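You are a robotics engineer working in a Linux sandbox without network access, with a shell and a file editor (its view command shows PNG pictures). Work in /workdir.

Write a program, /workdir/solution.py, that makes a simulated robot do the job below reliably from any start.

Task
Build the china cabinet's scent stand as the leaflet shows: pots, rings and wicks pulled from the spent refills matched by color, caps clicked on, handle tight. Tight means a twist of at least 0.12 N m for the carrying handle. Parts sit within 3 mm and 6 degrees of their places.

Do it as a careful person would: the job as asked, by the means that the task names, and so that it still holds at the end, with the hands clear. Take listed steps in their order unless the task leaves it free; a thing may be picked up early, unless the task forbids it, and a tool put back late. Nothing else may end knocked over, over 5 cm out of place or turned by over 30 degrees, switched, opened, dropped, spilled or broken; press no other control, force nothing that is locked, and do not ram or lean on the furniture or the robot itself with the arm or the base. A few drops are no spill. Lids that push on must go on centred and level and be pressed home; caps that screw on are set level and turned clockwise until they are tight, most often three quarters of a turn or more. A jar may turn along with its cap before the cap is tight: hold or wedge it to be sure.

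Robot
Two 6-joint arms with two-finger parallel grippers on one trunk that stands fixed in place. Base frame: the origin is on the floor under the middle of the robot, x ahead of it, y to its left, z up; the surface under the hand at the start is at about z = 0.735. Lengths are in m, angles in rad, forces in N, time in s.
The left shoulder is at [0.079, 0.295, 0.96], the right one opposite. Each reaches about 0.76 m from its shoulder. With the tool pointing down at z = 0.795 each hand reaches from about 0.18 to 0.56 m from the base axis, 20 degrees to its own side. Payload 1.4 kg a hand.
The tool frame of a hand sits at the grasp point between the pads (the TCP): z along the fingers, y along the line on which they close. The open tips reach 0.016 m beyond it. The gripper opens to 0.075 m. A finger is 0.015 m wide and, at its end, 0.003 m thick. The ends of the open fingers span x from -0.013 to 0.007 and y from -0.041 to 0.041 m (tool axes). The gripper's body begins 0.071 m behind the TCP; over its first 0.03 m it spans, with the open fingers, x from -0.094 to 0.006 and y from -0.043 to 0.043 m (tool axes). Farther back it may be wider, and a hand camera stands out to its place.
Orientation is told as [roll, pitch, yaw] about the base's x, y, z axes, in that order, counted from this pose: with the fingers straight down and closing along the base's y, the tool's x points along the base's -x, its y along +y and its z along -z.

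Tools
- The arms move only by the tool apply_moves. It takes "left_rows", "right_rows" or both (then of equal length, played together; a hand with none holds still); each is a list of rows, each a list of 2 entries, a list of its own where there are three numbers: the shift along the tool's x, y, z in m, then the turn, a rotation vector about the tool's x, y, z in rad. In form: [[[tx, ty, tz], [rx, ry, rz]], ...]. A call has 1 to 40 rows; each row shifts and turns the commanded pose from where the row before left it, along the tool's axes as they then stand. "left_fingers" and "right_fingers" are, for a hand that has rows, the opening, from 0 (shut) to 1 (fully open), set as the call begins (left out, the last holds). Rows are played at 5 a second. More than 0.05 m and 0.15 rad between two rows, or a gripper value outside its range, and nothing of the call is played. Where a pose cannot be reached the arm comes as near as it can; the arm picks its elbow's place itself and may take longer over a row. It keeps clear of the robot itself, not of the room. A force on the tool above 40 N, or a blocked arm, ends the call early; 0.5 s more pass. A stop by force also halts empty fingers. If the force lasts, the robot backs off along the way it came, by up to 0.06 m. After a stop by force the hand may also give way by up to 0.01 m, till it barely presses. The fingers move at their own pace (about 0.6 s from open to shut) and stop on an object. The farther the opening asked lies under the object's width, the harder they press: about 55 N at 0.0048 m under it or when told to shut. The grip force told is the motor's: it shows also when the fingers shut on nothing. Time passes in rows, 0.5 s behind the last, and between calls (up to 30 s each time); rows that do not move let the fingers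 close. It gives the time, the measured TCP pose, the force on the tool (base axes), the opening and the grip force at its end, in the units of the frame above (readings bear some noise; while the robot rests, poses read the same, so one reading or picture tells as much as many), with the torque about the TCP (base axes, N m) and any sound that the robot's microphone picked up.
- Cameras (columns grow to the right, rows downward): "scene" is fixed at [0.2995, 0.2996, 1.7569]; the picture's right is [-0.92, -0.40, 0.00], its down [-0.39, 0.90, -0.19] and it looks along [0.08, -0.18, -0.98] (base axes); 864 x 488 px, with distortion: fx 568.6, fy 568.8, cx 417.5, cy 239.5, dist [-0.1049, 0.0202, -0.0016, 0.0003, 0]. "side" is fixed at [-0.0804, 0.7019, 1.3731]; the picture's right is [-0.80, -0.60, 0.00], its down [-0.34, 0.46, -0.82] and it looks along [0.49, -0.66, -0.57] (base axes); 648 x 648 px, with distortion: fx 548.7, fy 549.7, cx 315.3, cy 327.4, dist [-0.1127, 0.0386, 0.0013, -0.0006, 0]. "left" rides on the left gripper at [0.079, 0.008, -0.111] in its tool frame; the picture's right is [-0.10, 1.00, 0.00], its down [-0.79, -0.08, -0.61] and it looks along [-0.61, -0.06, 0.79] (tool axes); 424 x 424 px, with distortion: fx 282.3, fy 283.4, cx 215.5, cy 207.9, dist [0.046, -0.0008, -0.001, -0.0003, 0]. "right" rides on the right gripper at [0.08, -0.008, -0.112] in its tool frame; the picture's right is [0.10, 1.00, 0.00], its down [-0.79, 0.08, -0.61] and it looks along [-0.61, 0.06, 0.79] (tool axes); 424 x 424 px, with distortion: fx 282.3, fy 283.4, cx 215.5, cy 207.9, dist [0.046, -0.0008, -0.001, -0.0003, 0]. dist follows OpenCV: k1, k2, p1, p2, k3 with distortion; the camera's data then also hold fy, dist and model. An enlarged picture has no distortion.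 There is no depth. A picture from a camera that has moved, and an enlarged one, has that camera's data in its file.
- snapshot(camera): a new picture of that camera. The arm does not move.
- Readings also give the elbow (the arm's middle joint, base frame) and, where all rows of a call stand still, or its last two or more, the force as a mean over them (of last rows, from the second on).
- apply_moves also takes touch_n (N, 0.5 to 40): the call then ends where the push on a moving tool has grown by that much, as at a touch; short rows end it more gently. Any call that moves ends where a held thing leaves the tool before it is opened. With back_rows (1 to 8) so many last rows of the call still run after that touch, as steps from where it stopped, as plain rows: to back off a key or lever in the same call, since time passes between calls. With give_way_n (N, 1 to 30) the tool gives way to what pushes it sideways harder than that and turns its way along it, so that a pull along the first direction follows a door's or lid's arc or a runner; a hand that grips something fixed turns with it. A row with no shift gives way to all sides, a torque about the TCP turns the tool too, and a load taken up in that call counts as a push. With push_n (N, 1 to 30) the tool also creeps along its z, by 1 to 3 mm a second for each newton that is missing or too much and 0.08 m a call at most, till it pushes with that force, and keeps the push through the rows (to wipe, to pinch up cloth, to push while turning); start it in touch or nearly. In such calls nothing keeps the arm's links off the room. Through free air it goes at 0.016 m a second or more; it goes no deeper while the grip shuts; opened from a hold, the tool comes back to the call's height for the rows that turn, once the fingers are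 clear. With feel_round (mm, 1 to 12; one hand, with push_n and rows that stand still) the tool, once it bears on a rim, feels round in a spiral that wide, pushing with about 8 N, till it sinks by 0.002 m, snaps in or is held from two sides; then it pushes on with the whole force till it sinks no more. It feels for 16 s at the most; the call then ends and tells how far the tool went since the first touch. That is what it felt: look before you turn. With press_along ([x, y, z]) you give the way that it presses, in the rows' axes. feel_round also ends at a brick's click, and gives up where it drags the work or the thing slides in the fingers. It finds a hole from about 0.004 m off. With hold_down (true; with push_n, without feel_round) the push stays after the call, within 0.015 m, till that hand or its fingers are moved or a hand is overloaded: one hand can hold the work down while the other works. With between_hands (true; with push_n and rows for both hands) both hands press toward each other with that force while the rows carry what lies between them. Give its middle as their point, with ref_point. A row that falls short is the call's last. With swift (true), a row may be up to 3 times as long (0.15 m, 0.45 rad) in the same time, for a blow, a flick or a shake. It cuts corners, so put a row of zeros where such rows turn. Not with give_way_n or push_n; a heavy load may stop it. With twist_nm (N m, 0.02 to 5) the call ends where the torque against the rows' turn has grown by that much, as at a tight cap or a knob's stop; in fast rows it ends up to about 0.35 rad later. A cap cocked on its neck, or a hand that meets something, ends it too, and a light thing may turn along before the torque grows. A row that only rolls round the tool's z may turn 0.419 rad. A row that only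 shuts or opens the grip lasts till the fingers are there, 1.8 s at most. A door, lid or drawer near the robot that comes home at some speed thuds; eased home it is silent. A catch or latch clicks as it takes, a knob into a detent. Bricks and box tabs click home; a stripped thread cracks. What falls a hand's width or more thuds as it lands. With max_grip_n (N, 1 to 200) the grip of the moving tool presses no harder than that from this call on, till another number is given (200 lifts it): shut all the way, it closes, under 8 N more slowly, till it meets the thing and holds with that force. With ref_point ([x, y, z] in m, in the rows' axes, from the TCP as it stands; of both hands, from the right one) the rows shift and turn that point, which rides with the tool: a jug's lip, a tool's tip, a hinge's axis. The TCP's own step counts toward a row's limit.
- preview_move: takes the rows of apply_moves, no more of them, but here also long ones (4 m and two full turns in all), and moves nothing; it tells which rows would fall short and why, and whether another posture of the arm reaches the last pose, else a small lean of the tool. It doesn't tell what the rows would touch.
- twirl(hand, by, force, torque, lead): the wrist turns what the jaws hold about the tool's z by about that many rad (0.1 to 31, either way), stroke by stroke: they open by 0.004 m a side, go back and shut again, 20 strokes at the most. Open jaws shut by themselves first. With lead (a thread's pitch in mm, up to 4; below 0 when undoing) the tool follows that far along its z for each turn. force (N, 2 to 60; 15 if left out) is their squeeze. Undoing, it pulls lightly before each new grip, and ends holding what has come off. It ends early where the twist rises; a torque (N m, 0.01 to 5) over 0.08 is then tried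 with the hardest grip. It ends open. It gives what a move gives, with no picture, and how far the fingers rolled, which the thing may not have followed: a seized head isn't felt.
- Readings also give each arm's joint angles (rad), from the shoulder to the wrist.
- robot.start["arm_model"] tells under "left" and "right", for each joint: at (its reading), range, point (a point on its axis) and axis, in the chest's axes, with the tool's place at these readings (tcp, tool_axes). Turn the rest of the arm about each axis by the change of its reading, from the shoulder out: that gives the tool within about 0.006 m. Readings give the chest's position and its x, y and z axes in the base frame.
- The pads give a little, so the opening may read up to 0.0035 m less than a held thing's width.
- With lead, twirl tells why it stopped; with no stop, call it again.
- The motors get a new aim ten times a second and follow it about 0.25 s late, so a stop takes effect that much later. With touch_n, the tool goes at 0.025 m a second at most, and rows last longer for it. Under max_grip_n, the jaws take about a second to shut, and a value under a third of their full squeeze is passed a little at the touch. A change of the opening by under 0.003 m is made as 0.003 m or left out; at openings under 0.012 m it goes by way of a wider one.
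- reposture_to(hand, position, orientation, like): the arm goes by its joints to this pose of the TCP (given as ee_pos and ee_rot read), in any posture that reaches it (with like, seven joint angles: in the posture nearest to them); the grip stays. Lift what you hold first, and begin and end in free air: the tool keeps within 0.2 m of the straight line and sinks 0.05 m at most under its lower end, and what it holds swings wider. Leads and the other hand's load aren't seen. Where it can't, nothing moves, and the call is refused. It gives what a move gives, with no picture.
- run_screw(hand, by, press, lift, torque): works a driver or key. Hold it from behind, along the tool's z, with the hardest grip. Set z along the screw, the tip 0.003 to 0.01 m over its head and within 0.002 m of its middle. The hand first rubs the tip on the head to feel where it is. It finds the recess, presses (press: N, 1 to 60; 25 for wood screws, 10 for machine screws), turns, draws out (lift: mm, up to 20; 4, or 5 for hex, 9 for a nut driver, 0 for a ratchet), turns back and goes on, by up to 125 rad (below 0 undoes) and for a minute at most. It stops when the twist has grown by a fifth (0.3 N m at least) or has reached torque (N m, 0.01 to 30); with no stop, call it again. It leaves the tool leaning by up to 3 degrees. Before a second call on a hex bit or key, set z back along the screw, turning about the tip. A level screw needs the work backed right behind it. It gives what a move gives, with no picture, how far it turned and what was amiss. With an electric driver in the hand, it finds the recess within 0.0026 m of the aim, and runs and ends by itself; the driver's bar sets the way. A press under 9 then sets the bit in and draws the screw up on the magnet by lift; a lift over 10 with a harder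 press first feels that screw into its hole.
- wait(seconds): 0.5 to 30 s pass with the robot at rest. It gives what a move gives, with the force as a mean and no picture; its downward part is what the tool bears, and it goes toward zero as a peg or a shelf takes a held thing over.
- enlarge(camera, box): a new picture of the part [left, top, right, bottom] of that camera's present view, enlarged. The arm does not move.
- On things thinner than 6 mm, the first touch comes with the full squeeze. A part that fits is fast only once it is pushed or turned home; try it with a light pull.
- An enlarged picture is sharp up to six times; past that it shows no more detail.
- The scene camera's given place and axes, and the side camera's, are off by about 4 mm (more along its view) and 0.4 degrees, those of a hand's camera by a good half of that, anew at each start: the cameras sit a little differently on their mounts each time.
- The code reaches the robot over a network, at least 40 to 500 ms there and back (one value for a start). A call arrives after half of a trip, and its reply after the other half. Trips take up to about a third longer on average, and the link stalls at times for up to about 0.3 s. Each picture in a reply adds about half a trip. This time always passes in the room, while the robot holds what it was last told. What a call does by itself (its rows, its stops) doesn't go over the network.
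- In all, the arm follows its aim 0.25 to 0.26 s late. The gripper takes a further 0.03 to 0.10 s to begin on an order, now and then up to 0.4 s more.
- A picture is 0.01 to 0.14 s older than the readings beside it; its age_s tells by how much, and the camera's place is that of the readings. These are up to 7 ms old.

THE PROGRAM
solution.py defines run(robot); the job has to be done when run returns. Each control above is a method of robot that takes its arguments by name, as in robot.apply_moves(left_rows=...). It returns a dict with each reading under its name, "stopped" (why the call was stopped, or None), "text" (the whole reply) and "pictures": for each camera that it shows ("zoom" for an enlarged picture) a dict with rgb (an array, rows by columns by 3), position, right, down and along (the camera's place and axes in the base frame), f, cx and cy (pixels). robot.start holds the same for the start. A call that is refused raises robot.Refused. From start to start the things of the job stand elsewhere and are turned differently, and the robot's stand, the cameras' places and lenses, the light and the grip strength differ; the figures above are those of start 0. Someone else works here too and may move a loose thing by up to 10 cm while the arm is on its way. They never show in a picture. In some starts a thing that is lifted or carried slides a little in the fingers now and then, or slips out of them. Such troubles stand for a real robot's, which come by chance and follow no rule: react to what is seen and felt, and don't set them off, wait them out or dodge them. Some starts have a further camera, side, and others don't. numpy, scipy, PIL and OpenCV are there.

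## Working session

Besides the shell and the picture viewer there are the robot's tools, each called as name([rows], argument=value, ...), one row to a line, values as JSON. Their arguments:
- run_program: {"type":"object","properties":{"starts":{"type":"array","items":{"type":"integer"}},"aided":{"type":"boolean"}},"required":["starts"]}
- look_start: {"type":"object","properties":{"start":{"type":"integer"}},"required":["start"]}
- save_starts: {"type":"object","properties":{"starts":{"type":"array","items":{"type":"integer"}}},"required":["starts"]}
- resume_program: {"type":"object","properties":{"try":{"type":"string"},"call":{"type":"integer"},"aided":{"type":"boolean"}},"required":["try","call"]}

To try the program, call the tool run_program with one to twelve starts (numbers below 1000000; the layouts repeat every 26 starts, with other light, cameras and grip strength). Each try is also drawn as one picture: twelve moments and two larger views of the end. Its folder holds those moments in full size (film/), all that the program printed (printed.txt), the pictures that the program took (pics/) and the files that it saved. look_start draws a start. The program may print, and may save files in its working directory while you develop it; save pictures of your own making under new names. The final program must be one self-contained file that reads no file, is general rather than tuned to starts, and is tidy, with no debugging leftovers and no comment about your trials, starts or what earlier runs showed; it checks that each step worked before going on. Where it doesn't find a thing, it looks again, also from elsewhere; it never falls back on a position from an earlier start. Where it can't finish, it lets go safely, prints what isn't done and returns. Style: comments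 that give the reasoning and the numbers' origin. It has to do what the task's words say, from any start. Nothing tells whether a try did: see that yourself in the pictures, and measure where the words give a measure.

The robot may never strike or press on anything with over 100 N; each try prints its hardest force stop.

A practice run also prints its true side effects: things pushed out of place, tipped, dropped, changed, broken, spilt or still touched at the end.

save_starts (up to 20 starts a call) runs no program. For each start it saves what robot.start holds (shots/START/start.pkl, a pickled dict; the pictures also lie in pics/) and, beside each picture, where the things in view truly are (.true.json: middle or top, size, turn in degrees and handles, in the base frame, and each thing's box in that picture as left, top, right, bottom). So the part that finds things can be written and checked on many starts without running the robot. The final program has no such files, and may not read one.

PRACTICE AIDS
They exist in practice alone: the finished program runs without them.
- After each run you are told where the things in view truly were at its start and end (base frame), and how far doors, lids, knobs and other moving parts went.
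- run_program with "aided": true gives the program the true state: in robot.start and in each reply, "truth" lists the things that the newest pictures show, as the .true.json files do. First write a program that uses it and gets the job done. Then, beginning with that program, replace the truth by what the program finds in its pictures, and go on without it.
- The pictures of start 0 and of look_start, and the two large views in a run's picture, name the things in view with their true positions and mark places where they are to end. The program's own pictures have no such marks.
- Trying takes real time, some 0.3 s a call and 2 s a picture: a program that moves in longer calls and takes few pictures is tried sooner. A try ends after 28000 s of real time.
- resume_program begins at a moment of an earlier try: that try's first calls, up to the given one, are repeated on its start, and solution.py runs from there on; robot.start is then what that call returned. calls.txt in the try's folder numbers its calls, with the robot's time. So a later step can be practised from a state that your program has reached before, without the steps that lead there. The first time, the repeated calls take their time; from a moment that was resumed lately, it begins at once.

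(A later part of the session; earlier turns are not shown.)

```bash
cd /workdir; cat src/a_base.py src/b_models.py
```

```text
import copy
from collections import namedtuple
from contextlib import suppress
from functools import cache, partial
from itertools import product

import cv2
import numpy as np
from scipy.optimize import linear_sum_assignment
from scipy.spatial import ConvexHull
from scipy.spatial.distance import cdist
from scipy.spatial.transform import Rotation

# ------------------------------------------------------------------ geometry

EYE = np.eye(3)
UP = EYE[2]
ZERO = np.zeros(3)
MM = 0.001
DEG = np.pi / 180
FINGERS_DOWN = np.diag([-1.0, 1.0, -1.0])


def turn(vector):
    return cv2.Rodrigues(np.asarray(vector, float))[0]


def turn_of(matrix):
    return Rotation.from_matrix(matrix).as_rotvec()


def norm(v):
    return np.linalg.norm(v, axis=-1)


def unit(v):
    v = np.asarray(v, float)
    return v / (norm(v)[..., None] + 1e-12)


def cross(a, b):
    a, b = np.asarray(a, float), np.asarray(b, float)
    return a.take((1, 2, 0), -1) * b.take((2, 0, 1), -1) - a.take((2, 0, 1), -1) * b.take((1, 2, 0), -1)


def flat(v):
    return np.array([v[0], v[1], 0.0])


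def heading(angle):
    return np.array([np.cos(angle), np.sin(angle), 0.0])


def angle_between(a, b):
    return np.arctan2(norm(cross(a, b)), np.dot(a, b))


def swing(a, b):
    """The shortest rotation that takes direction a to direction b."""
    axis = cross(a, b)
    if norm(axis) < 1e-9:
        axis = cross(a, EYE[np.argmin(np.abs(a))])
    return turn(unit(axis) * angle_between(a, b))


class Pose:
    def __init__(self, p=ZERO, R=EYE):
        self.p, self.R = np.array(p, float), np.array(R, float)

    def __matmul__(self, other):
        return Pose(self.p + self.R @ other.p, self.R @ other.R)

    def __call__(self, points):
        return self.p + np.asarray(points, float) @ self.R.T

    def __add__(self, shift):
        return Pose(self.p + shift, self.R)

    @property
    def z(self):
        return self.R[:, 2]

    def back(self, distance):
        return Pose(self.p - distance * self.z, self.R)

    def spun(self, angle):
        return Pose(self.p, self.R @ turn(UP * angle))

    def inv(self):
        return Pose(-self.p @ self.R, self.R.T)

    def moved(self, twist, pivot):
        """Turned about the pivot by twist[3:], then shifted by twist[:3]."""
        Q = turn(twist[3:])
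        return Pose(pivot + Q @ (self.p - pivot) + twist[:3], Q @ self.R)

    def since(self, other):
        """The twist about its own origin that takes `other` here."""
        return np.r_[self.p - other.p, turn_of(self.R @ other.R.T)]


def hand_down(yaw, lean=0.0):
    """Tool axes, fingers down; the camera is behind as seen along `yaw`, and a
    positive lean points the fingers forward (camera low, housing high)."""
    return turn(UP * yaw) @ turn([0, -lean, 0]) @ FINGERS_DOWN


# ---------------------------------------------------------------- kinematics
# Link lengths are read off robot.start["arm_model"]. Joint order here: heading,
# shoulder, elbow, wrist pitch, wrist swing, roll; signs are the same for both arms.

SHOULDER_OUT, UPPER_ARM, FOREARM = 0.020, 0.264, float(np.hypot(0.245, 0.060))
FOREARM_BEND = float(np.arctan2(0.060, 0.245))
WRIST, HAND, HAND_OFFSET = 0.074, 0.1664, 0.0439
# The joints' ranges, less a reserve; the elbow stays bent, as a straight arm is singular.
LEAST_BEND = 0.14
Q_LOW = np.array([-2.4, -1.2, 0.42, -1.47, -1.45, -2.0])
Q_HIGH = np.array([2.4, 2.0, 2.85, 1.47, 1.45, 2.0])
JOINT_SWEEP = np.array([0.5, 0.55, 0.4, 0.26, 0.18, 0.14])  # m that the hand may move per rad


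def forward(base, q):
    """Tool pose, and a point and the axis of each joint."""
    out, side = heading(q[0]), heading(q[0] + np.pi / 2)

    def along(angle):
        return out * np.sin(angle) + UP * np.cos(angle)

    pitch = q[1] + q[2] + q[3]
    shoulder = base + SHOULDER_OUT * out
    elbow = shoulder + UPPER_ARM * along(q[1])
    wrist = elbow + FOREARM * along(q[1] + q[2] - FOREARM_BEND)
    hub = wrist + WRIST * along(pitch)
    x0 = along(pitch + np.pi / 2)
    z = np.cos(q[4]) * along(pitch) - np.sin(q[4]) * side
    x = np.cos(q[5]) * x0 + np.sin(q[5]) * cross(z, x0)
    tool = Pose(hub + HAND * z + HAND_OFFSET * x, np.stack([x, cross(z, x), z], 1))
    return tool, np.array([base, shoulder, elbow, wrist, hub, hub]), np.array([UP, side, side, side, x0, z])


def inverse(base, tool):
    """Joint angles for a tool pose, whatever their ranges; an all but straight arm if it is too far."""
    x, z = tool.R[:, 0], tool.z
    hub = tool.p - HAND * z - HAND_OFFSET * x - base
    head = np.arctan2(hub[1], hub[0])
    out, side = heading(head), heading(head + np.pi / 2)
    pitch = np.arctan2(z @ out, z[2]) % (2 * np.pi)
    r, h = hub @ out - SHOULDER_OUT - WRIST * np.sin(pitch), hub[2] - WRIST * np.cos(pitch)
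    cosine = min(max((r * r + h * h - UPPER_ARM ** 2 - FOREARM ** 2) / (2 * UPPER_ARM * FOREARM), -1), np.cos(LEAST_BEND))
    bend = np.arccos(cosine)
    shoulder = np.arctan2(r, h) - np.arctan2(FOREARM * np.sin(bend), UPPER_ARM + FOREARM * cosine)
    x0 = out * np.cos(pitch) - UP * np.sin(pitch)
    return np.array([head, shoulder, bend + FOREARM_BEND, pitch - shoulder - bend - FOREARM_BEND,
                     -np.arcsin(np.clip(z @ side, -1, 1)), np.arctan2(x @ cross(z, x0), x @ x0)])


def jacobian(base, q):
    tool, points, axes = forward(base, q)
    return np.vstack([cross(axes, tool.p - points).T, axes.T])


def awkwardness(q):
    """A posture's cost: near the joints' ends, or with the wrist twisted."""
    slack = np.minimum(q - Q_LOW, Q_HIGH - q)
    return 10 * (np.maximum(0.35 - slack, 0) ** 2).sum() + 0.12 * q[4] ** 2 + 0.08 * q[5] ** 2


# ------------------------------------------------------------------ pictures


class View:
    """A picture with its camera."""

    def __init__(self, picture, pose=None):
        self.rgb = picture["rgb"]
        self.height, self.width = self.rgb.shape[:2]
        self.smooth = cv2.GaussianBlur(self.rgb.astype(np.float32), (0, 0), 0.7)
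        u, _, vt = np.linalg.svd(np.stack([picture[k] for k in ("right", "down", "along")], 1))
        self.pose = pose or Pose(picture["position"], u @ vt)
        self.f = np.array([picture["f"], picture.get("fy", picture["f"])])
        self.centre = np.array([picture["cx"], picture["cy"]])
        self.dist = np.array(picture.get("dist", np.zeros(5)), float)

    def placed(self, pose):
        other = copy.copy(self)
        other.pose = pose
        return other

    def depth(self, points):
        return (np.asarray(points) - self.pose.p) @ self.pose.z

    def pixel(self, points):
        local = (np.asarray(points) - self.pose.p) @ self.pose.R
        xy = local[..., :2] / np.maximum(local[..., 2:], 0.005)
        r2 = np.minimum((xy * xy).sum(-1, keepdims=True), 1.5)
        k1, k2, p1, p2 = self.dist[:4]
        skew = np.array([p2, p1])
        return self.centre + self.f * (xy * (1 + k1 * r2 + k2 * r2 * r2 + 2 * (xy @ skew)[..., None]) + r2 * skew)

    def inside(self, points, border=3):
        uv = self.pixel(points)
        limit = np.array([self.width, self.height]) - 1 - border
        return ((uv > border) & (uv < limit)).all(-1) & (self.depth(points) > 0.02)

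    def ray(self, uv):
        K = np.array([[self.f[0], 0, self.centre[0]], [0, self.f[1], self.centre[1]], [0, 0, 1]])
        xy = cv2.undistortPoints(np.asarray(uv, float).reshape(1, 1, 2), K, self.dist)[0, 0]
        return unit(self.pose.R @ np.r_[xy, 1])

    def on_plane(self, uv, z):
        d = self.ray(uv)
        return self.pose.p + d * (z - self.pose.p[2]) / d[2]

    def sample(self, uv, image=None):
        uv = uv.astype(np.float32)
        return cv2.remap(self.smooth if image is None else image, uv[..., 0], uv[..., 1],
                         cv2.INTER_LINEAR, borderMode=cv2.BORDER_REPLICATE)

    def outline(self, points):
        return cv2.convexHull(self.pixel(points).astype(np.float32))

    def box_round(self, points, least=72):
        """A square box for enlarge that holds the points, within the picture."""
        uv = self.pixel(np.reshape(points, (-1, 3)))
        size = int(np.clip(np.ptp(uv, axis=0).max() + 2, least, min(self.width, self.height)))
        corner = np.clip((uv.min(0) + uv.max(0) - size) / 2, 0, [self.width - size, self.height - size]).astype(int)
        return [int(v) for v in (*corner, *(corner + size))]


def within(outlines, uv):
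    """Whether a pixel is in one of the outlines, or less than 4 pixels from it."""
    return any(cv2.pointPolygonTest(outline, (float(uv[0]), float(uv[1])), True) > -4 for outline in outlines)


# --------------------------------------------------------------- edge fitting
# A model's edges are rows of 12: point, tangent, a direction across the edge, and
# the change of colour expected in that direction (zeros: any change).

BRIGHTER = np.ones(3) / 3
ANY = ZERO
# The four hues as the logarithm of red, green and blue over their mean, measured on the rings.
CHROMAS = {"red": (0.50, -0.21, -0.29), "yellow": (0.35, 0.20, -0.55), "green": (-0.16, 0.28, -0.12),
           "purple": (0.04, -0.24, 0.20)}
HUES = {name: unit(chroma) for name, chroma in CHROMAS.items()}


def edge_rows(points, tangents, across, change):
    return np.hstack([np.broadcast_to(a, np.shape(points)) for a in (points, tangents, across, change)])


def posed_edges(edges, pose):
    return np.hstack([pose(edges[:, :3]), edges[:, 3:6] @ pose.R.T, edges[:, 6:9] @ pose.R.T, edges[:, 9:]])


def spokes(n):
    a = np.linspace(0, 2 * np.pi, n, endpoint=False)
    return np.stack([np.cos(a), np.sin(a), 0 * a], 1)


def edge_normals(view, edges):
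    points = edges[:, :3]
    uv = view.pixel(points)
    normal = unit(view.pixel(points + 1e-4 * edges[:, 3:6]) - uv)[:, ::-1] * [1, -1]
    outward = ((view.pixel(points + 1e-4 * edges[:, 6:9]) - uv) * normal).sum(1)
    return uv, normal * np.where(outward < 0, -1, 1)[:, None]


def seek_edges(view, edges, reach):
    """How far along its normal each edge lies in the picture, and whether it was found."""
    uv, normal = edge_normals(view, edges)
    steps = np.arange(-reach - 1, reach + 1.01, 0.5)
    line = uv[:, None] + normal[:, None] * steps[None, :, None]
    along = (normal[:, ::-1] * [-1, 1])[:, None]
    profile = (view.sample(line - along) + view.sample(line) + view.sample(line + along)) / 3
    slope, steps, change = profile[:, 2:] - profile[:, :-2], steps[1:-1], edges[:, None, 9:]
    # Edges of any polarity are capped, so that a glint does not outbid a nearer, faint outline.
    strength = np.where(change.any(2), (slope * change).sum(2), norm(slope) / np.sqrt(3))
    peak = np.zeros(strength.shape, bool)
    peak[:, 1:-1] = (strength[:, 1:-1] >= strength[:, :-2]) & (strength[:, 1:-1] >= strength[:, 2:])
    merit = np.where(change.any(2), strength, np.sqrt(np.abs(strength))) * peak * np.exp(-0.5 * (steps / reach) ** 2)
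    k, i = np.clip(merit.argmax(1), 1, len(steps) - 2), np.arange(len(uv))
    a, b, c = strength[i, k - 1], strength[i, k], strength[i, k + 1]
    offset = steps[k] + 0.25 * np.clip((a - c) / np.minimum(a - 2 * b + c, -1e-6), -2, 2)
    return uv, normal, offset, peak[i, k] & (b > 2.0)  # 2 grey levels a pixel is above the grain


class Fit:
    """Fits a rigid model to a view.

    model(eye) gives the edges that face an eye (in the model's frame); shown(view, points)
    tells which points nothing else hides. `spread` is the prior's covariance for a twist
    about `pivot`; `reaches` are the search ranges in pixels. Without `ranging`, the model's
    apparent size is not taken to tell its distance.
    """

    def __init__(self, view, model, pose, spread, reaches, pivot=None, shown=None, start=None, ranging=True):
        pivot = pose.p if pivot is None else pivot
        prior = np.linalg.inv(spread)
        twist = np.zeros(6) if start is None else np.array(start, float)
        for reach in reaches:
            J, miss, self.count = self.linearise(view, model, pose.moved(twist, pivot), pivot + twist[:3], reach, shown)
            if not ranging:
                ahead = unit(pivot - view.pose.p)
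                J[:, :3] -= np.outer(J[:, :3] @ ahead, ahead)
            step = np.zeros(6)
            for scale in (reach, reach / 2, reach / 4, reach / 4):
                weight = 1 / (1 + ((miss - J @ step) / max(scale, 0.6)) ** 2) ** 2
                information = (J.T * weight) @ J
                step = np.linalg.solve(information + prior, (J.T * weight) @ miss - prior @ twist)
            twist = np.r_[twist[:3] + step[:3], turn_of(turn(step[3:]) @ turn(twist[3:]))]
            self.hits = int((np.abs(miss - J @ step) < 0.9).sum())
        self.twist, self.pose = twist, pose.moved(twist, pivot)
        self.covariance = np.linalg.inv(information + prior)
        self.share = self.hits / max(self.count, 12)

    @staticmethod
    def linearise(view, model, pose, pivot, reach, shown):
        edges = posed_edges(model(pose.inv()(view.pose.p)), pose)
        edges = edges[view.inside(edges[:, :3])]
        if shown and len(edges):
            edges = edges[shown(view, edges[:, :3])]
        if not len(edges):
            return np.zeros((0, 6)), np.zeros(0), 0
        uv, normal, offset, found = seek_edges(view, edges, reach)
        points = edges[:, :3]
        G = np.stack([((view.pixel(points + 1e-5 * e) - uv) * normal).sum(1) * 1e5 for e in EYE], 1)
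        return np.hstack([G, cross(points - pivot, G)])[found], offset[found], len(edges)


def spreads(shift, rotation, axes=EYE):
    """The covariance of a twist with these deviations along and about the axes."""
    both = np.kron(np.eye(2), axes)
    return both * np.r_[np.broadcast_to(shift, 3), np.broadcast_to(rotation, 3)] ** 2 @ both.T


# ------------------------------------------------------------- coarse matching
# Before edges can be fitted, a model is slid over maps of clues. Each of its marks reads one map.

WAYS = 8  # the first maps hold edges, by their direction
WHITE, GLASS, BUSY, DARK, TINTED = range(WAYS, WAYS + 5)
TINT = {name: TINTED + 1 + i for i, name in enumerate(HUES)}


def ramp(x, low, high):
    return np.clip((x - low) / (high - low), 0, 1)


def blur(image, sigma):
    return cv2.GaussianBlur(image, (0, 0), sigma)


def lattice(*axes):
    return np.stack(np.meshgrid(*axes, indexing="ij"), -1).reshape(-1, len(axes))


def span(half, step):
    return np.arange(-round(half / step), round(half / step) + 1) * step


class Clues:
    """Maps of a view, each from 0 to 1. Colours count against `grey`, the mat's, which takes
    out the light and the camera's cast. Marks may be `slack` pixels off."""

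    def __init__(self, view, grey, slack):
        log = np.log((view.smooth + 6) / (grey + 6)).astype(np.float32)
        gx, gy = (cv2.Sobel(log, -1, *order, scale=1 / 8) for order in ((1, 0), (0, 1)))
        xx, xy, yy = (gx * gx).mean(2), (gx * gy).mean(2), (gy * gy).mean(2)
        disc = cv2.getStructuringElement(cv2.MORPH_ELLIPSE, (2 * slack + 1,) * 2)
        maps = []
        for angle in np.arange(WAYS, dtype=np.float32) * 2 * np.pi / WAYS:
< truncated lines 371-383 >
... yy) / 2, xy), 0))
        tinted = np.max(tints, 0)
        ground = cv2.medianBlur(np.clip(128 + 100 * light, 0, 255).astype(np.uint8), 91) / np.float32(100) - 1.28
        maps += [ramp(light, 0.1, 0.35) * ramp(strength, 0.2, 0.12), np.maximum(olive, tinted), ramp(busy, 0.015, 0.045),
                 ramp(ground - light, 0.03, 0.18), tinted, *tints]
        self.view, self.maps, self.chroma = view, np.array(maps, np.float32), chroma

    def read(self, points, layers, shifts):
        """What each mark reads at each shift; 0 outside the picture."""
        uv = self.view.pixel(points + shifts[:, None]).round().astype(int)
        within = np.clip(uv, 0, [self.view.width - 1, self.view.height - 1])
        return self.maps[layers, within[..., 1], within[..., 0]] * (uv == within).all(-1)

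    def rate(self, marks, pose, shifts, shown=None):
        """How well a model matches at each shift, from 0 to 1. marks(eye) gives groups of
        (weight, map, points) or (weight, None, edges); a weight below 0 asks for absence."""
        total, weights = np.zeros(len(shifts)), 1e-6
        for weight, layers, rows in marks(pose.inv()(self.view.pose.p)):
            if layers is None:
                rows = posed_edges(rows, pose)
                normal = edge_normals(self.view, rows)[1]
                points, layers = rows[:, :3], (np.arctan2(normal[:, 1], normal[:, 0]) * WAYS / np.pi).round() % WAYS
            else:
                points = pose(rows)
            seen = self.view.inside(points + shifts.mean(0)) & (shown(self.view, points) if shown and len(points) else True)
            if seen.any():
                weight *= min(seen.sum() / 8, 1)  # a glimpse counts for less
                layers = np.broadcast_to(layers, seen.shape)[seen].astype(int)
                mean = self.read(points[seen], layers, shifts).mean(1)
                total += abs(weight) * np.log(0.2 + (mean if weight > 0 else 1 - mean))
                weights += abs(weight)
        # A geometric mean, so that one group that is quite missing tells against the match.
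        return (np.exp(total / weights) - 0.2) * (weights > 1e-3)

    def search(self, marks, poses, shifts, shown=None, handicap=0):
        """The best match among all these poses at all these shifts, as (score, pose)."""
        scores = np.array([self.rate(marks, pose, shifts, shown) for pose in poses])
        i, k = np.unravel_index((scores - handicap).argmax(), scores.shape)
        return scores[i, k], poses[i] + shifts[k]
# --------------------------------------------------------------------- models
# Sizes were measured from enlarged pictures of the parts. Heights are in the base frame.

TABLE_Z, MAT_Z, PLATE_Z = 0.735, 0.743, 0.759
PLATE_HALF, RING_OUT, RING_TOP = 0.0745, 0.043, 0.0072
MAT_HALF = np.array([0.16, 0.40])
# The leaflet: origin mid-way along its lower edge, leaning back along x.
LEAFLET_HALF, LEAFLET_RISE = 0.2125, np.array([0.140, 0, 0.268])
LEAFLET_SKIN = np.array([share * LEAFLET_RISE + [0, y, 0] for share in np.linspace(0, 1, 31) ** 1.3
                         for y in np.linspace(-LEAFLET_HALF, LEAFLET_HALF, 43)])
RING_CORNERS = {"red": (-1, 1), "yellow": (1, 1), "green": (-1, -1), "purple": (1, -1)}


def stand_edges(eye, corners=RING_CORNERS):
    """Rings (outer wall, chamfer, inner wall) and the plate's far edges; origin on the plate."""
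    out, e = [], spokes(40)
    for colour, corner in corners.items():
        for radius, z, sign, low, high in ((0.0245, RING_TOP, -1, -99, -0.05), (0.0245, 0, -1, 0.05, 99),
                                           (0.0198, 0, 1, -99, -0.05), (0.0214, RING_TOP, 1, 1.0, 99),
                                           (0.0198, 0.0053, 1, 0.05, 0.7)):
            points = np.r_[corner, 0] * RING_OUT + radius * e + z * UP
            facing = ((eye - points) * e).sum(1) / max(eye[2] - z, 0.005)
            out.append(edge_rows(points, cross(UP, e), e, sign * HUES[colour])[(facing > low) & (facing < high)])
    for e in spokes(4):
        if eye @ e < PLATE_HALF:
            along = cross(UP, e)
            out.append(edge_rows(PLATE_HALF * e + np.linspace(-0.068, 0.068, 30)[:, None] * along, along, e, -BRIGHTER))
    return np.vstack(out)


def stand_marks(eye):
    return [(1, TINT[colour], np.r_[corner, 0] * RING_OUT + 0.0225 * spokes(8) + RING_TOP * UP)
            for colour, corner in RING_CORNERS.items()]


def border(*corners, spacing=0.012):
    """Straight edges from corner to corner."""
    corners = np.array(corners, float)
    return np.vstack([edge_rows(np.linspace(a, b, int(norm(b - a) / spacing) + 2)[1:-1], unit(b - a), cross(b - a, UP), ANY)
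                      for a, b in zip(corners, corners[1:])])


def mat_edges(eye):
    return border(*(np.r_[MAT_HALF * corner, 0] for corner in ((1, 1), (-1, 1), (-1, -1), (1, -1), (1, 1))), spacing=0.025)


def leaflet_edges(eye):
    """Its lower half; the top is often out of the picture."""
    end = LEAFLET_HALF * EYE[1]
    return border(end + LEAFLET_RISE / 2, end, -end, LEAFLET_RISE / 2 - end)


def leaflet_marks(eye):
    """A white sheet with drawings on it, and none in front of its lower edge."""
    face = np.array([share * LEAFLET_RISE + [0, y, 0] for share in (0.12, 0.22, 0.32) for y in span(0.18, 0.03)])
    front = lattice([-0.012, -0.03], span(0.2, 0.03), [0])
    return [(6, None, leaflet_edges(eye)), (1, WHITE, face), (3, BUSY, face), (-1, WHITE, front), (-2, BUSY, front)]


def finger_edges(eye):
    """Outline of the fully open fingers as the hand's camera sees it (tool frame, mm)."""
    inner = np.array([(-8.9, 37.6, 12), (-14.6, 37.3, 4), (-20.4, 37.3, -4), (-26.2, 37.45, -12)]) * MM
    outer = np.array([(6, 40.55, 12), (6, 41.6, 6), (6, 42.65, 0), (6, 47.3, -18), (6, 49.85, -24),
                      (6, 52.35, -30), (6, 54.9, -36), (6, 57.4, -42)]) * MM
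    tip = np.array([(5.5, y, 15.4) for y in (38.3, 38.5, 38.7)]) * MM
    out = []
    for side in (-1, 1):
        for points, across in ((inner, -side * EYE[1]), (outer, side * EYE[1]), (tip, UP)):
            points = points * [1, side, 1]
            out.append(edge_rows(points, unit(np.gradient(points, axis=0)), across, BRIGHTER))
    return np.vstack(out)


SLOT_PITCH = 30 * DEG
RIBS, HOOPS = "ribs", "hoops"  # zones with edges along the axis, and round it


class Solid:
    """A turned part, in mm: its profile as (radius, height) from its foot up; its visible circles
    as (radius, height, direction of the surface's normal in degrees above level); and what it
    looks like, as zones of (weight, map, from height, to height). `slots` are edges in its wall."""

    def __init__(self, name, profile, circles=(), zones=(), slots=np.zeros((0, 12))):
        self.name, self.slots = name, slots
        self.r, self.z = np.array(profile, float).T * MM
        self.circles = [(r * MM, z * MM, a * DEG) for r, z, a in circles]
        self.zones, self.height, self.radius = zones, self.z[-1], self.r.max()
        # Points on its skin, about 5 mm apart, and their normals.
        knots = np.c_[np.r_[0, self.r, 0], np.r_[0, self.z, self.height]]
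        length = np.r_[0, np.cumsum(norm(np.diff(knots, axis=0)))]
        skin, normals = [], []
        for at in (np.arange(int(length[-1] / 0.0045)) + 0.5) * length[-1] / int(length[-1] / 0.0045):
            i = np.searchsorted(length, at) - 1
            dr, dz = unit(knots[i + 1] - knots[i])
            r, z = knots[i] + (at - length[i]) * np.array([dr, dz])
            e = spokes(int(r * 1200) + 3)
            skin.append(r * e + z * UP)
            normals.append(dz * e - dr * UP)
        self.skin, self.normals = np.vstack(skin), np.vstack(normals)

    def distance(self, points):
        z = points[:, 2]
        return np.hypot(np.maximum(norm(points[:, :2]) - np.interp(z, self.z, self.r), 0), z - np.clip(z, 0, self.height))

    def holds(self, points, margin=0.0):
        z = points[..., 2]
        return ((norm(points[..., :2]) < np.interp(z, self.z, self.r) + margin)
                & (z > self.z[0] - margin) & (z < self.height + margin))

    def hides(self, eye, points, margin=0.0, gap=0.0):
        """Which points the part hides from the eye (all in its own frame)."""
        ray = eye - points
        length, middle = norm(ray), UP * (self.z[0] + self.height) / 2
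        nearest = ((middle - points) * ray).sum(1) / length
        size = np.hypot(self.radius, self.height - middle[2]) + margin
        ahead = np.clip(nearest[:, None] + size * np.linspace(-1, 1, 48), gap, length[:, None])
        return self.holds(points[:, None] + unit(ray)[:, None] * ahead[..., None], margin).any(1)

    def outline(self, eye, spacing=2 * MM):
        """The two grazing lines of each conical stretch."""
        out, far, toward = [], max(norm(eye[:2]), 1e-6), np.arctan2(eye[1], eye[0])
        for r0, z0, r1, z1 in zip(self.r, self.z, self.r[1:], self.z[1:]):
            length = np.hypot(r1 - r0, z1 - z0)
            slope = (r1 - r0) / max(z1 - z0, 1e-6)
            cosine = (r0 + slope * (eye[2] - z0)) / far
            if abs(cosine) < 1 and length > 0.6 * spacing:
                n = int(round(length / spacing))
                share = (np.arange(n)[:, None] + 0.5) / n
                for e in (heading(toward + np.arccos(cosine)), heading(toward - np.arccos(cosine))):
                    a, b = r0 * e + z0 * UP, r1 * e + z1 * UP
                    out.append(edge_rows(a + share * (b - a), unit(b - a), e - slope * UP, ANY))
        return out

    def edges(self, eye):
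        out = self.outline(eye)
        for r, z, tilt in self.circles:
            e = spokes(max(12, int(r * 2500)))
            points = r * e + z * UP
            facing = (unit(eye - points) * (e * np.cos(tilt) + UP * np.sin(tilt))).sum(1) > 0.1
            out.append(edge_rows(points, cross(UP, e), e, ANY)[facing])
        edges = np.vstack(out + [np.zeros((0, 12))])
        return edges[~self.hides(eye, edges[:, :3], -0.25 * MM, 1.5 * MM)]

    def close_edges(self, eye):
        """From close by there are also the slots, and the outline where it runs round the axis."""
        e, out = spokes(48), []
        slopes = unit(np.c_[np.diff(self.z), -np.diff(self.r)])
        for r, z, below, above in zip(self.r[1:], self.z[1:], slopes, slopes[1:]):
            sight = eye - r * e - z * UP
            sight = np.c_[(sight * e).sum(1), sight[:, 2]]
            if below[1] < above[1] < 0.9:
                out.append(edge_rows(r * e + z * UP, cross(UP, e), e, ANY)[(sight @ below) * (sight @ above) < 0])
        edges = np.vstack(out + [np.zeros((0, 12))])
        facing = (unit(eye - self.slots[:, :3]) * cross(self.slots[:, 3:6], self.slots[:, 6:9])).sum(1) > 0.12
        return np.vstack([self.edges(eye), edges[~self.hides(eye, edges[:, :3], -0.25 * MM, 1.5 * MM)], self.slots[facing]])

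    def coloured(self, eye):
        """What shows of the zone that has the part's hue, be it only a sliver."""
        heights = [zone[2:] for zone in self.zones if zone[1] == TINTED] + [(0, 0)]
        skin = self.skin[(self.skin[:, 2] > heights[0][0] * MM) & (self.skin[:, 2] < heights[0][1] * MM)]
        return skin[~self.hides(eye, skin, -0.25 * MM, 1.5 * MM)]

    def marks(self, eye):
        facing = (unit(eye - self.skin) * self.normals).sum(1) > 0.3
        facing[facing] = ~self.hides(eye, self.skin[facing], -0.25 * MM, 1.5 * MM)
        around = unit(cross(UP, self.skin))
        groups = [(3, None, self.edges(eye))]
        for weight, layer, low, high, *beside in self.zones:
            zone = (self.skin[:, 2] >= low * MM) & (self.skin[:, 2] <= high * MM)
            if beside:
                halo = (self.skin + beside[0] * MM * self.normals)[zone][::3]
                groups.append((weight, layer, halo[~self.hides(eye, 2 * halo - eye, 0.7 * beside[0] * MM)]))
                continue
            zone &= facing
            points, rising = self.skin[zone], cross(self.normals[zone], around[zone])
            if layer in (RIBS, HOOPS):
                lines = (rising, around[zone]) if layer == RIBS else (around[zone], rising)
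                layer, points = None, edge_rows(points, *lines, ANY)
            groups.append((weight, layer, points))
        return groups

    def close_marks(self, eye):
        """From close by, against any background, only edges and hue can be trusted."""
        return [(3, None, self.close_edges(eye))] + [group for group in self.marks(eye) if group[1] == TINTED]


def cap_slots():
    """Three staggered rows of 12, each half as wide as their pitch; (radius, height) of both ends in mm."""
    out = []
    for row, (low, high) in enumerate((((15.75, 10.65), (15.75, 17.55)), ((15.75, 19.6), (15.55, 26.5)), ((15.3, 28.55), (13.45, 34.5)))):
        for first in (np.arange(12) + row / 2) * SLOT_PITCH:
            corners = np.array([r * heading(first + share * SLOT_PITCH) + z * UP
                                for (r, z), share in ((low, 0), (low, 0.5), (high, 0.5), (high, 0))]) * MM
            normal = unit(cross(corners[1] - corners[0], corners[3] - corners[0]))
            for a, b in zip(corners, np.roll(corners, -1, 0)):
                out.append(edge_rows(a + np.outer((0.3, 0.7), b - a), unit(b - a), cross(normal, unit(b - a)), ANY))
    return np.vstack(out)


POT = Solid("pot", [(19, 0), (19, 8), (20.2, 12), (21.3, 17), (21.6, 27), (21.4, 36), (20.5, 42.2), (17.1, 51.3),
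             (12.45, 51.31), (12.45, 60.3)],
            [(19, 0, 0), (19, 8.1, 0), (20.5, 42.2, 0), (17.1, 51.3, 60), (12.45, 51.3, 40), (12.45, 60.3, 90),
             (7.5, 60.3, 90)], [(1, TINTED, 9, 41), (2, WHITE, 43, 61), (-1, BUSY, 43, 52)])
FLASK = [(18.5, 0), (20.7, 3), (20.7, 30), (19.3, 36), (16, 41), (12, 45), (9.6, 49), (9.6, 61)]
FLASK_ZONES = [(1, GLASS, 0, 45), (-1, WHITE, 0, 45), (1, WHITE, 60.9, 61.1)]
BOTTLE = Solid("empty refill", FLASK, [(9.6, 61, 90), (3.7, 61, 90)], FLASK_ZONES)
REFILL = Solid("refill", FLASK + [(3.5, 61.01), (3.5, 85)], [(9.6, 61, 90), (3.5, 85, 90)], FLASK_ZONES + [(2, TINTED, 63, 86)])
WICK = Solid("wick", [(3.5, 0), (3.5, 80)], [(3.5, 80, 90), (3.5, 0, 0)], [(2, TINTED, 57, 81), (1, WHITE, 0, 53)])
STUD = Solid("stud", [(11.5, 0), (11.5, 2), (2.5, 2.01), (2.5, 15)])
CAP = Solid("cap", [(16.4, 0), (16.4, 2), (15.7, 4), (15.6, 24), (15.2, 28.5), (13.4, 34.5), (10.1, 38.5), (6, 41.2), (1, 42)],
            [(16.4, 0, 0), (13.85, 0, -90)],
            [(3, BUSY, 0, 42), (1.5, WHITE, 0, 42), (2, RIBS, 11, 35), (-1, HOOPS, 3, 9), (1, HOOPS, 36, 41), (-2, BUSY, 0, 42, 8), (2, DARK, 0, 42, 5)],
            cap_slots())
HANDLE = Solid("handle", [(11, 0), (11, 2.5), (8.5, 8), (7, 13), (5.5, 25), (4.2, 45), (5, 60), (5.9, 86), (4, 92.5), (6.5, 98),
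                (13, 104), (14.3, 108), (14.3, 120), (12, 125), (6.5, 129), (1, 130)], [(11, 0, 0)],
               [(3, BUSY, 112, 130), (4, WHITE, 112, 130), (1, RIBS, 118, 128), (-2, BUSY, 0, 130, 8), (-2, DARK, 100, 130, 5)])
```

```bash
cd /workdir; cat src/c_room.py src/d_arm.py
```

```text
# ------------------------------------------------------------------ clearances
# The room is a cloud of surface points; a hand is a few convex pieces.

BEVELS = unit([d for d in np.ndindex(3, 3, 3) if d != (1, 1, 1)] - np.ones(3))


class Convex:
    def __init__(self, corners):
        self.corners = np.array(corners, float) * MM
        facets = np.unique(ConvexHull(self.corners).equations[:, :3].round(3), axis=0)
        self.normals = np.vstack([unit(facets), BEVELS])
        self.extent = (self.corners @ self.normals.T).max(0)
        # Points on its skin, about 1 cm apart, for when it is the obstacle.
        grid = np.stack(np.meshgrid(*[np.linspace(a, b, int((b - a) / 0.01) + 2) for a, b in
                                      zip(self.corners.min(0), self.corners.max(0))]), -1).reshape(-1, 3)
        self.skin = np.vstack([self.corners, grid[np.abs(self.distance(grid) + 0.002) < 0.005]])

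    def distance(self, points):
        """Never more than the true distance; negative inside."""
        return (points @ self.normals.T - self.extent).max(-1)

    def hides(self, eye, points, margin):
        """Which lines from the eye to the points pass through it."""
        slope, room = (points - eye) @ self.normals.T + 1e-12, self.extent + margin - self.normals @ eye
        cut = room / slope
        return np.where(slope < 0, cut, 0).max(1) < np.minimum(np.where(slope > 0, cut, 1).min(1), 1)


def block(xs, ys, zs):
    return [(x, y, z) for x in xs for y in ys for z in zs]


def drum(x, radius, zs):
    return [(x + radius * e[0], radius * e[1], z) for e in spokes(8) for z in zs]


# Tool frame, mm. A finger's y counts outward from its pad.
FINGER = [Convex(block((-6, 6.5), (0, 3.5), [16]) + block((-26, 6.5), (0, 8), [-12])),
          Convex(block((-26, 6.5), (0, 8), [-12]) + block((-50, 6.5), (0, 20), [-42])),
          Convex(block((-50, 6.5), (0, 20), [-42]) + block((-88, 6.5), (0, 27), (-58, -71)))]
HOUSING = [Convex(block((-94, 6.5), (-46, 46), (-68, -88))),
           Convex(drum(-44, 33, (-88, -198)) + block([-90], (-20, 20), (-88, -112))),
           Convex(block((-15, 80), (-12, 12), (-119, -132))),
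           Convex(block((73, 101), (-20, 20), (-105, -136)))]


FINGER_CORNERS = np.unique(np.vstack([c.corners for c in FINGER]), axis=0)
HOUSING_CORNERS = np.vstack([c.corners for c in HOUSING])
LINK_RADIUS = 0.042
DECK = Convex(block((-150, 165), (-435, 435), (700, 828)))  # the robot's own, triangulated in two cameras


def whole_hand(finger, housing, opening):
    finger = finger + [0, opening / 2, 0]
    return np.vstack([finger, finger * [1, -1, 1], housing])


def link_points(base, q):
    """Points along the upper arm, the forearm, the wrist and the wrist's motor."""
    _, points, axes = forward(base, q)
    knots = np.vstack([points[1:5], points[4] - 0.065 * axes[4]])
    return np.vstack([np.linspace(a, b, n) for a, b, n in zip(knots, knots[1:], (8, 8, 3, 3))])


class Thing:
    """A part; its frame has its origin at the foot and z along its axis."""

    def __init__(self, solid, pose, colour=None):
        self.solid, self.pose, self.colour = solid, pose, colour
        self.home = None  # where a refill has to stand again
        self.perched = False  # on the stand, but not home

    def __str__(self):
        return f"{self.colour or ''} {self.solid.name}".strip()

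    @property
    def middle(self):
        return self.pose(UP * self.solid.height / 2)

    @property
    def upright(self):
        return self.pose.z[2] > 0.9

    def found_at(self, pose):
        """A spin about its own axis can't be seen; as long as the thing stands, it is taken to last."""
        if self.pose and self.upright and pose.z[2] > 0.9:
            pose = Pose(pose.p, swing(self.pose.z, pose.z) @ self.pose.R)
        self.pose = pose


class Room:
    def __init__(self):
        self.stand = self.mat = self.leaflet = None
        self.loose, self.built = [], []  # things on the table, and on the stand
        self.tight = False  # the handle
        self.shunned = []  # poses of the tool that have led to a setback
        # Things whose place is not known; at first, all that the leaflet lists.
        self.missing = [Thing(solid, None, colour) for solid in (POT, REFILL) for colour in HUES]
        self.missing += [Thing(solid, None) for solid in (CAP, CAP, CAP, CAP, HANDLE)]

    @property
    def things(self):
        return self.loose + self.built

    def placed(self, solid, colour=None):
        return next((t for t in self.built if t.solid is solid and t.colour == colour), None)

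    def move_stand(self, pose):
        for thing in self.built:
            thing.pose = pose @ self.stand.inv() @ thing.pose
        self.stand = pose

    def ring(self, colour):
        return self.stand @ Pose(np.r_[RING_CORNERS[colour], 0] * RING_OUT)

    def ground(self, points, margin=0.0):
        """Height of the table, the mat or the rings under the points."""
        def over(pose, half):
            return (np.abs(pose.inv()(points)[..., :2]) < half + margin).all(-1)

        return np.where(over(self.stand, PLATE_HALF), PLATE_Z + RING_TOP,
                        np.where(over(self.mat, MAT_HALF), MAT_Z, TABLE_Z))


class Space:
    """What one arm has to keep clear of."""

    FAR = 0.03  # gaps are not told apart beyond this

    def __init__(self, room, arm, without=(), other=True):
        self.room, self.arm = room, arm
        cloud = [t.pose(t.solid.skin) for t in room.things if t not in without]
        cloud += [room.stand(STUD.skin)] + ([room.leaflet(LEAFLET_SKIN)] if room.leaflet else [])
        self.cloud = np.vstack(cloud + ([arm.other.skin()] if other else []))

    def gap(self, q, tool, opening, load=None, grazing=1):
        """The least distance from the arm, and from a load (solid, pose in the tool), to anything.
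        The fingers' height over the ground counts `grazing` times."""
        local = tool.inv()(self.cloud)
        near = local[(np.abs(local - [0, 0, -0.09]) < [0.135, opening / 2 + 0.075, 0.135]).all(1)]
        folded = np.c_[near[:, 0], np.abs(near[:, 1]) - opening / 2, near[:, 2]]
        corners = tool(whole_hand(FINGER_CORNERS, HOUSING_CORNERS, opening))
        links = link_points(self.arm.base, q)[5:]
        high = self.cloud[self.cloud[:, 2] > links[:, 2].min() - LINK_RADIUS - self.FAR]
        gaps = [c.distance(folded) for c in FINGER] + [c.distance(near) for c in HOUSING]
        heights = corners[:, 2] - self.room.ground(corners, 0.005)
        heights[:2 * len(FINGER_CORNERS)] *= grazing
        gaps += [heights, DECK.distance(corners),
                 cdist(links, high) - LINK_RADIUS, links[:, 2] - PLATE_Z - LINK_RADIUS]
        if load:
            solid, held = load
            skin = (tool @ held)(solid.skin[::3])
            gaps += [solid.distance(held.inv()(local)), skin[:, 2] - self.room.ground(skin, 0.005), DECK.distance(skin)]
        return min(g.min(initial=self.FAR) for g in gaps)

    def route(self, start, goal, opening, load):
        """A clear way between two postures, as joint angles close together: the straight one,
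        else one that swings up or in at either end. None if there is none."""
        def gap(q):
            return self.gap(q, self.arm.true_at(q), opening, load)

        ends = [min(gap(q) - MM, 0.02) for q in (start, goal)]
        chance = np.random.default_rng(0)
        for trial in range(150):
            size = min(0.12 * trial, 0.45)
            detour = size * (np.array([0, -0.9, 0.3, 0.2, 0, 0])
                             + chance.normal(size=(2, 6)) * min(trial / 12, 1) * [0.5, 0.5, 0.8, 0.8, 0.4, 0.4])
            knots = np.clip([start, start + detour[0], goal + detour[1], goal], Q_LOW, Q_HIGH)
            knots[0] = start
            for _ in range(2):  # cut the corners, as the arm will
                inner = np.stack([0.8 * knots[:-1] + 0.2 * knots[1:], 0.2 * knots[:-1] + 0.8 * knots[1:]], 1)
                knots = np.vstack([start, inner.reshape(-1, 6), goal])
            travelled = np.r_[0, np.cumsum(np.abs(np.diff(knots, axis=0)) @ JOINT_SWEEP + 1e-9)]
            at = np.linspace(0, travelled[-1], int(travelled[-1] / 0.02) + 2)
            way = np.stack([np.interp(at, travelled, column) for column in knots.T], 1)
            # The gap asked for grows from what the ends have to 2 cm.
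            wanted = np.minimum(np.minimum(ends[0] + 0.12 * at, ends[1] + 0.12 * at[::-1]), 0.02 if trial < 80 else 0.01)
            if all(gap(way[i]) >= wanted[i] for i in chance.permutation(len(way))):
                return way
        return None
# ------------------------------------------------------------------- the arms

FULL_OPENING = 0.075
# What the readings miss, as 16 numbers: six joint offsets, the sag of four joints (rad per
# N m of their load), a shift of the whole arm, and a turn of the camera on its mount.
ERROR_MEAN = np.r_[np.zeros(6), 0.0005, 0.003, 0.002, 0.0005, np.zeros(6)]
ERROR_SPREAD = np.r_[np.array([1, 1, 1.2, 2.5, 2.5, 3]) * DEG, 0.0007, 0.0012, 0.002, 0.0015,
                     [8 * MM] * 3, [0.25 * DEG] * 3]
UNEXPLAINED = spreads(0.7 * MM, 0.15 * DEG)  # what that model leaves over
LINK_WEIGHTS = np.array([15, 10, 5, 4, 7.0])  # N; rough ones do, the sag figures take up their scale
STIFFNESS = np.array([80, 80, 80, 10, 10, 10.0])


class Trouble(Exception):
    """A step did not go as planned."""


class Arm:
    """One arm: its readings, where it truly is, and its moves. Poses are true ones unless
    they are called `read` or `aim` (the commanded pose)."""

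    def __init__(self, robot, name):
        self.robot, self.name, self.other = robot, name, None
        self.side = 1 if name == "left" else -1
        self.base = np.array(robot.start["arm_model"][name]["point"][0]) * [1, 1, 0] + robot.start["chest position"]
        # Out to its own side: clear of the other arm and of the scene camera's view.
        self.rest = np.array([1.0 * self.side, -0.25, 2.1, 1.2, 0, 0])
        self.errors, self.covariance = ERROR_MEAN.copy(), np.diag(ERROR_SPREAD ** 2)
        self.local = np.zeros(6)  # what the last picture showed beyond those errors
        self.thing = self.held = self.errand = None  # what it holds, that thing's pose in the tool, and what for
        self.setbacks = 0  # since it took that thing
        self.heard = ""  # sounds during its own moves
        self.grey = None  # the mat as its camera shows it
        self.take(robot.start)
        self.aim = self.read
        self.wide = View(robot.start["pictures"][name])
        self.mount = self.read.inv() @ self.wide.pose

    def take(self, reply):
        name, sign = self.name, -self.side
        self.read = Pose(reply[name + "_ee_pos"],
                         Rotation.from_euler("xyz", reply[name + "_ee_rot"]).as_matrix() @ FINGERS_DOWN)
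        j = reply[name + "_joint angles"]
        self.q = np.array([sign * j[0], j[1], j[3], j[4], sign * (j[5] - np.pi / 2), sign * j[6]])
        self.force = np.array(reply[name + "_wrist_force"])
        self.torque = np.array(reply[name + "_ft_torque"])
        self.width, self.reply = reply[name + "_width"], reply

    def call(self, control, **arguments):
        try:
            reply = getattr(self.robot, control)(**arguments)
        except self.robot.Refused as refusal:
            raise Trouble(f"{control} was refused: {refusal}")
        self.take(reply)
        self.other.take(reply)
        self.heard += " ".join(line for line in reply["text"].splitlines() if line.startswith("heard"))
        return reply

    # ---- where the hand truly is

    def loads(self, q):
        """The torque of the arm's weight on each joint."""
        tool, points, axes = forward(self.base, q)
        centres = np.vstack([(points[1:4] + points[2:5]) / 2, points[4], points[4] + 0.07 * tool.z])
        beyond = np.triu(np.ones((4, 5))) * LINK_WEIGHTS
        moments = beyond @ centres - beyond.sum(1)[:, None] * points[1:5]
        return (cross(moments, -UP) * axes[1:5]).sum(1)

    def joint_errors(self, q):
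        return self.errors[:6] + np.r_[0, self.errors[6:10] * self.loads(q), 0]

    def true_at(self, q):
        return forward(self.base + self.errors[10:13], q + self.joint_errors(q))[0]

    @property
    def modelled(self):
        return self.read.moved(self.true_at(self.q).since(forward(self.base, self.q)[0]), self.read.p)

    @property
    def pose(self):
        pose = self.modelled
        return pose.moved(self.local, pose.p)

    @property
    def camera(self):
        """The camera in the tool frame."""
        return Pose(R=turn(self.errors[13:])) @ self.mount

    @property
    def load(self):
        return self.thing and (self.thing.solid, self.held)

    @property
    def parked(self):
        return np.abs(self.q - self.rest)[:3].max() < 0.15

    @property
    def lost(self):
        return self.thing is not None and self.width < 0.002

    def joints_for(self, target, reserve=0.0):
        """Joint readings at which the hand truly is at the target, or None."""
        q = inverse(self.base + self.errors[10:13], target)
        if q[2] < FOREARM_BEND + 1.01 * LEAST_BEND or (q < Q_LOW - 0.2).any() or (q > Q_HIGH + 0.2).any():
            return None
        q = q - self.joint_errors(q)
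        return q if (q >= Q_LOW + reserve).all() and (q <= Q_HIGH - reserve).all() else None

    def skin(self):
        """Points on the arm and its load."""
        tool = self.pose
        hand = whole_hand(*(np.vstack([c.skin for c in part]) for part in (FINGER, HOUSING)), self.width)
        links = (link_points(self.base, self.q)[:, None] + LINK_RADIUS * BEVELS).reshape(-1, 3)
        return np.vstack([tool(hand), links] + ([(tool @ self.held)(self.thing.solid.skin)] if self.thing else []))

    def look(self, points=None, least=72):
        """A picture of the hand's camera, enlarged round the points if there are any."""
        pose = self.pose @ self.camera
        if points is None:
            return View(self.robot.snapshot(camera=self.name)["pictures"][self.name], pose)
        box = self.wide.placed(pose).box_round(points, least)
        return View(self.robot.enlarge(camera=self.name, box=box)["pictures"]["zoom"], pose)

    def hides(self, view, points, margin=MM):
        """Which points this hand hides in a view."""
        to_tool = self.pose.inv()
        eye, points = to_tool(view.pose.p), to_tool(points)
        hidden = [c.hides(eye, points, margin) for c in HOUSING[:2]]
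        for side in (-1, 1):
            mirror, pad = np.array([1, side, 1]), np.array([0, self.width / 2, 0])
            hidden += [c.hides(eye * mirror - pad, points * mirror - pad, margin) for c in FINGER]
        return np.any(hidden, 0)

    def find_fingers(self, views):
        """Corrects the camera's place on the hand. In the mean of several pictures the room
        blurs away and the open fingers stay sharp."""
        mean = self.wide.placed(self.mount)
        mean.smooth = np.mean([v.smooth for v in views], 0)
        fit = Fit(mean, finger_edges, Pose(), spreads(6 * MM, 0.23 * DEG), (12, 8, 5, 3, 2))
        if fit.share > 0.6:
            self.mount = self.mount + -fit.twist[:3]
        return fit.share > 0.6

    def locate(self, view, model, pose, shown=None, start=None):
        """Finds the hand from a picture of a model whose pose is known, learns from that,
        and returns the view with its camera put right (None if the model wasn't seen)."""
        tool, joints = self.modelled, jacobian(self.base, self.q)
        J = np.hstack([joints, joints[:, 1:5] * self.loads(self.q), np.eye(6)[:, :3], np.vstack([0 * EYE, tool.R])])
        view = view.placed(tool @ self.camera)
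        prior = J @ self.covariance @ J.T + UNEXPLAINED
        blur = np.sqrt(np.trace(prior[3:, 3:])) * view.f[0]
        reaches = (12, 8, 5, 3, 2, 2) if blur > 4 else (6, 4, 3, 2)
        fit = Fit(view, model, pose, prior, reaches, tool.p, shown, start and start(view, tool.p))
        if fit.hits < 30 or fit.share < 0.35:
            return None
        # The model seeming to move one way is the hand having moved the other way.
        true = pose @ fit.pose.inv() @ tool
        gain = self.covariance @ J.T @ np.linalg.inv(prior)
        self.errors = self.errors + gain @ true.since(tool)
        self.covariance = self.covariance - gain @ (prior - fit.covariance) @ gain.T
        camera = true @ tool.inv() @ view.pose
        self.local = (camera @ self.camera.inv()).since(self.modelled)
        return view.placed(camera)

    # ---- moves

    def play(self, aims, opening=None, **options):
        """Plays commanded poses as rows, as far as the joints go."""
        aims = [forward(self.base, np.clip(inverse(self.base, aim), Q_LOW - 0.05, Q_HIGH + 0.05))[0] for aim in aims]
        if opening is not None:
            options[self.name + "_fingers"] = float(np.clip(opening / FULL_OPENING, 0, 1))
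        for first in range(0, len(aims), 40):
            poses = [self.aim] + aims[first:first + 40]
            steps = [a.inv() @ b for a, b in zip(poses, poses[1:])]
            rows = [[step.p.tolist(), turn_of(step.R).tolist()] for step in steps]
            reply = self.call("apply_moves", **{self.name + "_rows": rows}, **options)
            self.aim = poses[-1]
            if reply["stopped"] or "out of reach" in reply["text"]:
                self.aim = self.read
                raise Trouble(f"the {self.name} arm stopped: {reply['stopped'] or 'out of reach'}")
            for arm in (self, self.other):
                if arm.lost:
                    raise Trouble(f"the {arm.thing} has slipped from the {arm.name} hand")

    def line(self, aim, step=0.02):
        """Commanded poses from the present one straight to `aim`, eased at both ends."""
        twist = aim.since(self.aim)
        n = int(np.ceil(max(norm(twist[:3]) / step, norm(twist[3:]) / min(8 * step, 0.09), 1e-6)))
        shares = (1 - np.cos(np.pi * np.arange(1, n + 1) / n)) / 2
        return [self.aim.moved(twist * s, self.aim.p) for s in shares]

    def follow(self, way, pace=1.0):
        """Runs along joint angles at up to 0.2 m/s and 0.65 rad/s."""
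        poses = [forward(self.base, q)[0] for q in way]
        steps = np.array([b.since(a) for a, b in zip(poses, poses[1:])])
        rows = np.r_[0, np.cumsum(np.maximum(norm(steps[:, :3]) / 0.04, norm(steps[:, 3:]) / 0.13) / pace + 1e-9)]
        n = int(rows[-1]) + 4
        speeds = np.minimum(np.minimum(np.arange(n) + 1, n - np.arange(n)), 4.0)
        at = np.cumsum(speeds) / speeds.sum() * rows[-1]
        way = np.stack([np.interp(at, rows, column) for column in np.transpose(way)], 1)
        # The command stands a little off the readings; that offset fades along the way.
        offset = self.aim.since(poses[0])
        aims = [forward(self.base, q)[0] for q in way]
        self.play([aim.moved(offset * (1 - (i + 1) / n), aim.p) for i, aim in enumerate(aims)])
        self.local = np.zeros(6)

    def go(self, target, step=0.02, **options):
        self.play(self.line(self.aim.moved(target.since(self.pose), self.aim.p), step), **options)

    def shift(self, vector, step=0.02, **options):
        self.play(self.line(self.aim + vector, step), **options)

    def settle(self, target, within=0.6 * MM, point=ZERO, tries=6):
        """In free air: nudges the command until a point of the tool is at its target.
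        Friction leaves about 1 mm after each move, so this may take a few."""
        for _ in range(tries):
            now = self.pose
            miss, twist = target(point) - now(point), target.since(now)[3:]
            if norm(miss * [1, 1, 0.4]) < within and norm(twist) < 0.8 * DEG:
                break
            self.play(self.line(self.aim.moved(np.r_[0.75 * miss, 0.7 * twist], self.aim(point)), 0.004))

    def grip(self, opening, **options):
        self.play([self.aim], opening, **options)

    def straining(self, rest, force, point):
        """The command under which the soft joints, kept at `rest`, push a point of the tool
        with just this force. Merely aiming deeper would also push sideways and twist."""
        torques = jacobian(self.base, self.q).T @ np.r_[force, cross(self.read.R @ point, force)]
        strained = forward(self.base, self.q + torques / STIFFNESS)[0]
        return rest.moved(strained.since(forward(self.base, self.q)[0]), rest.p)
```

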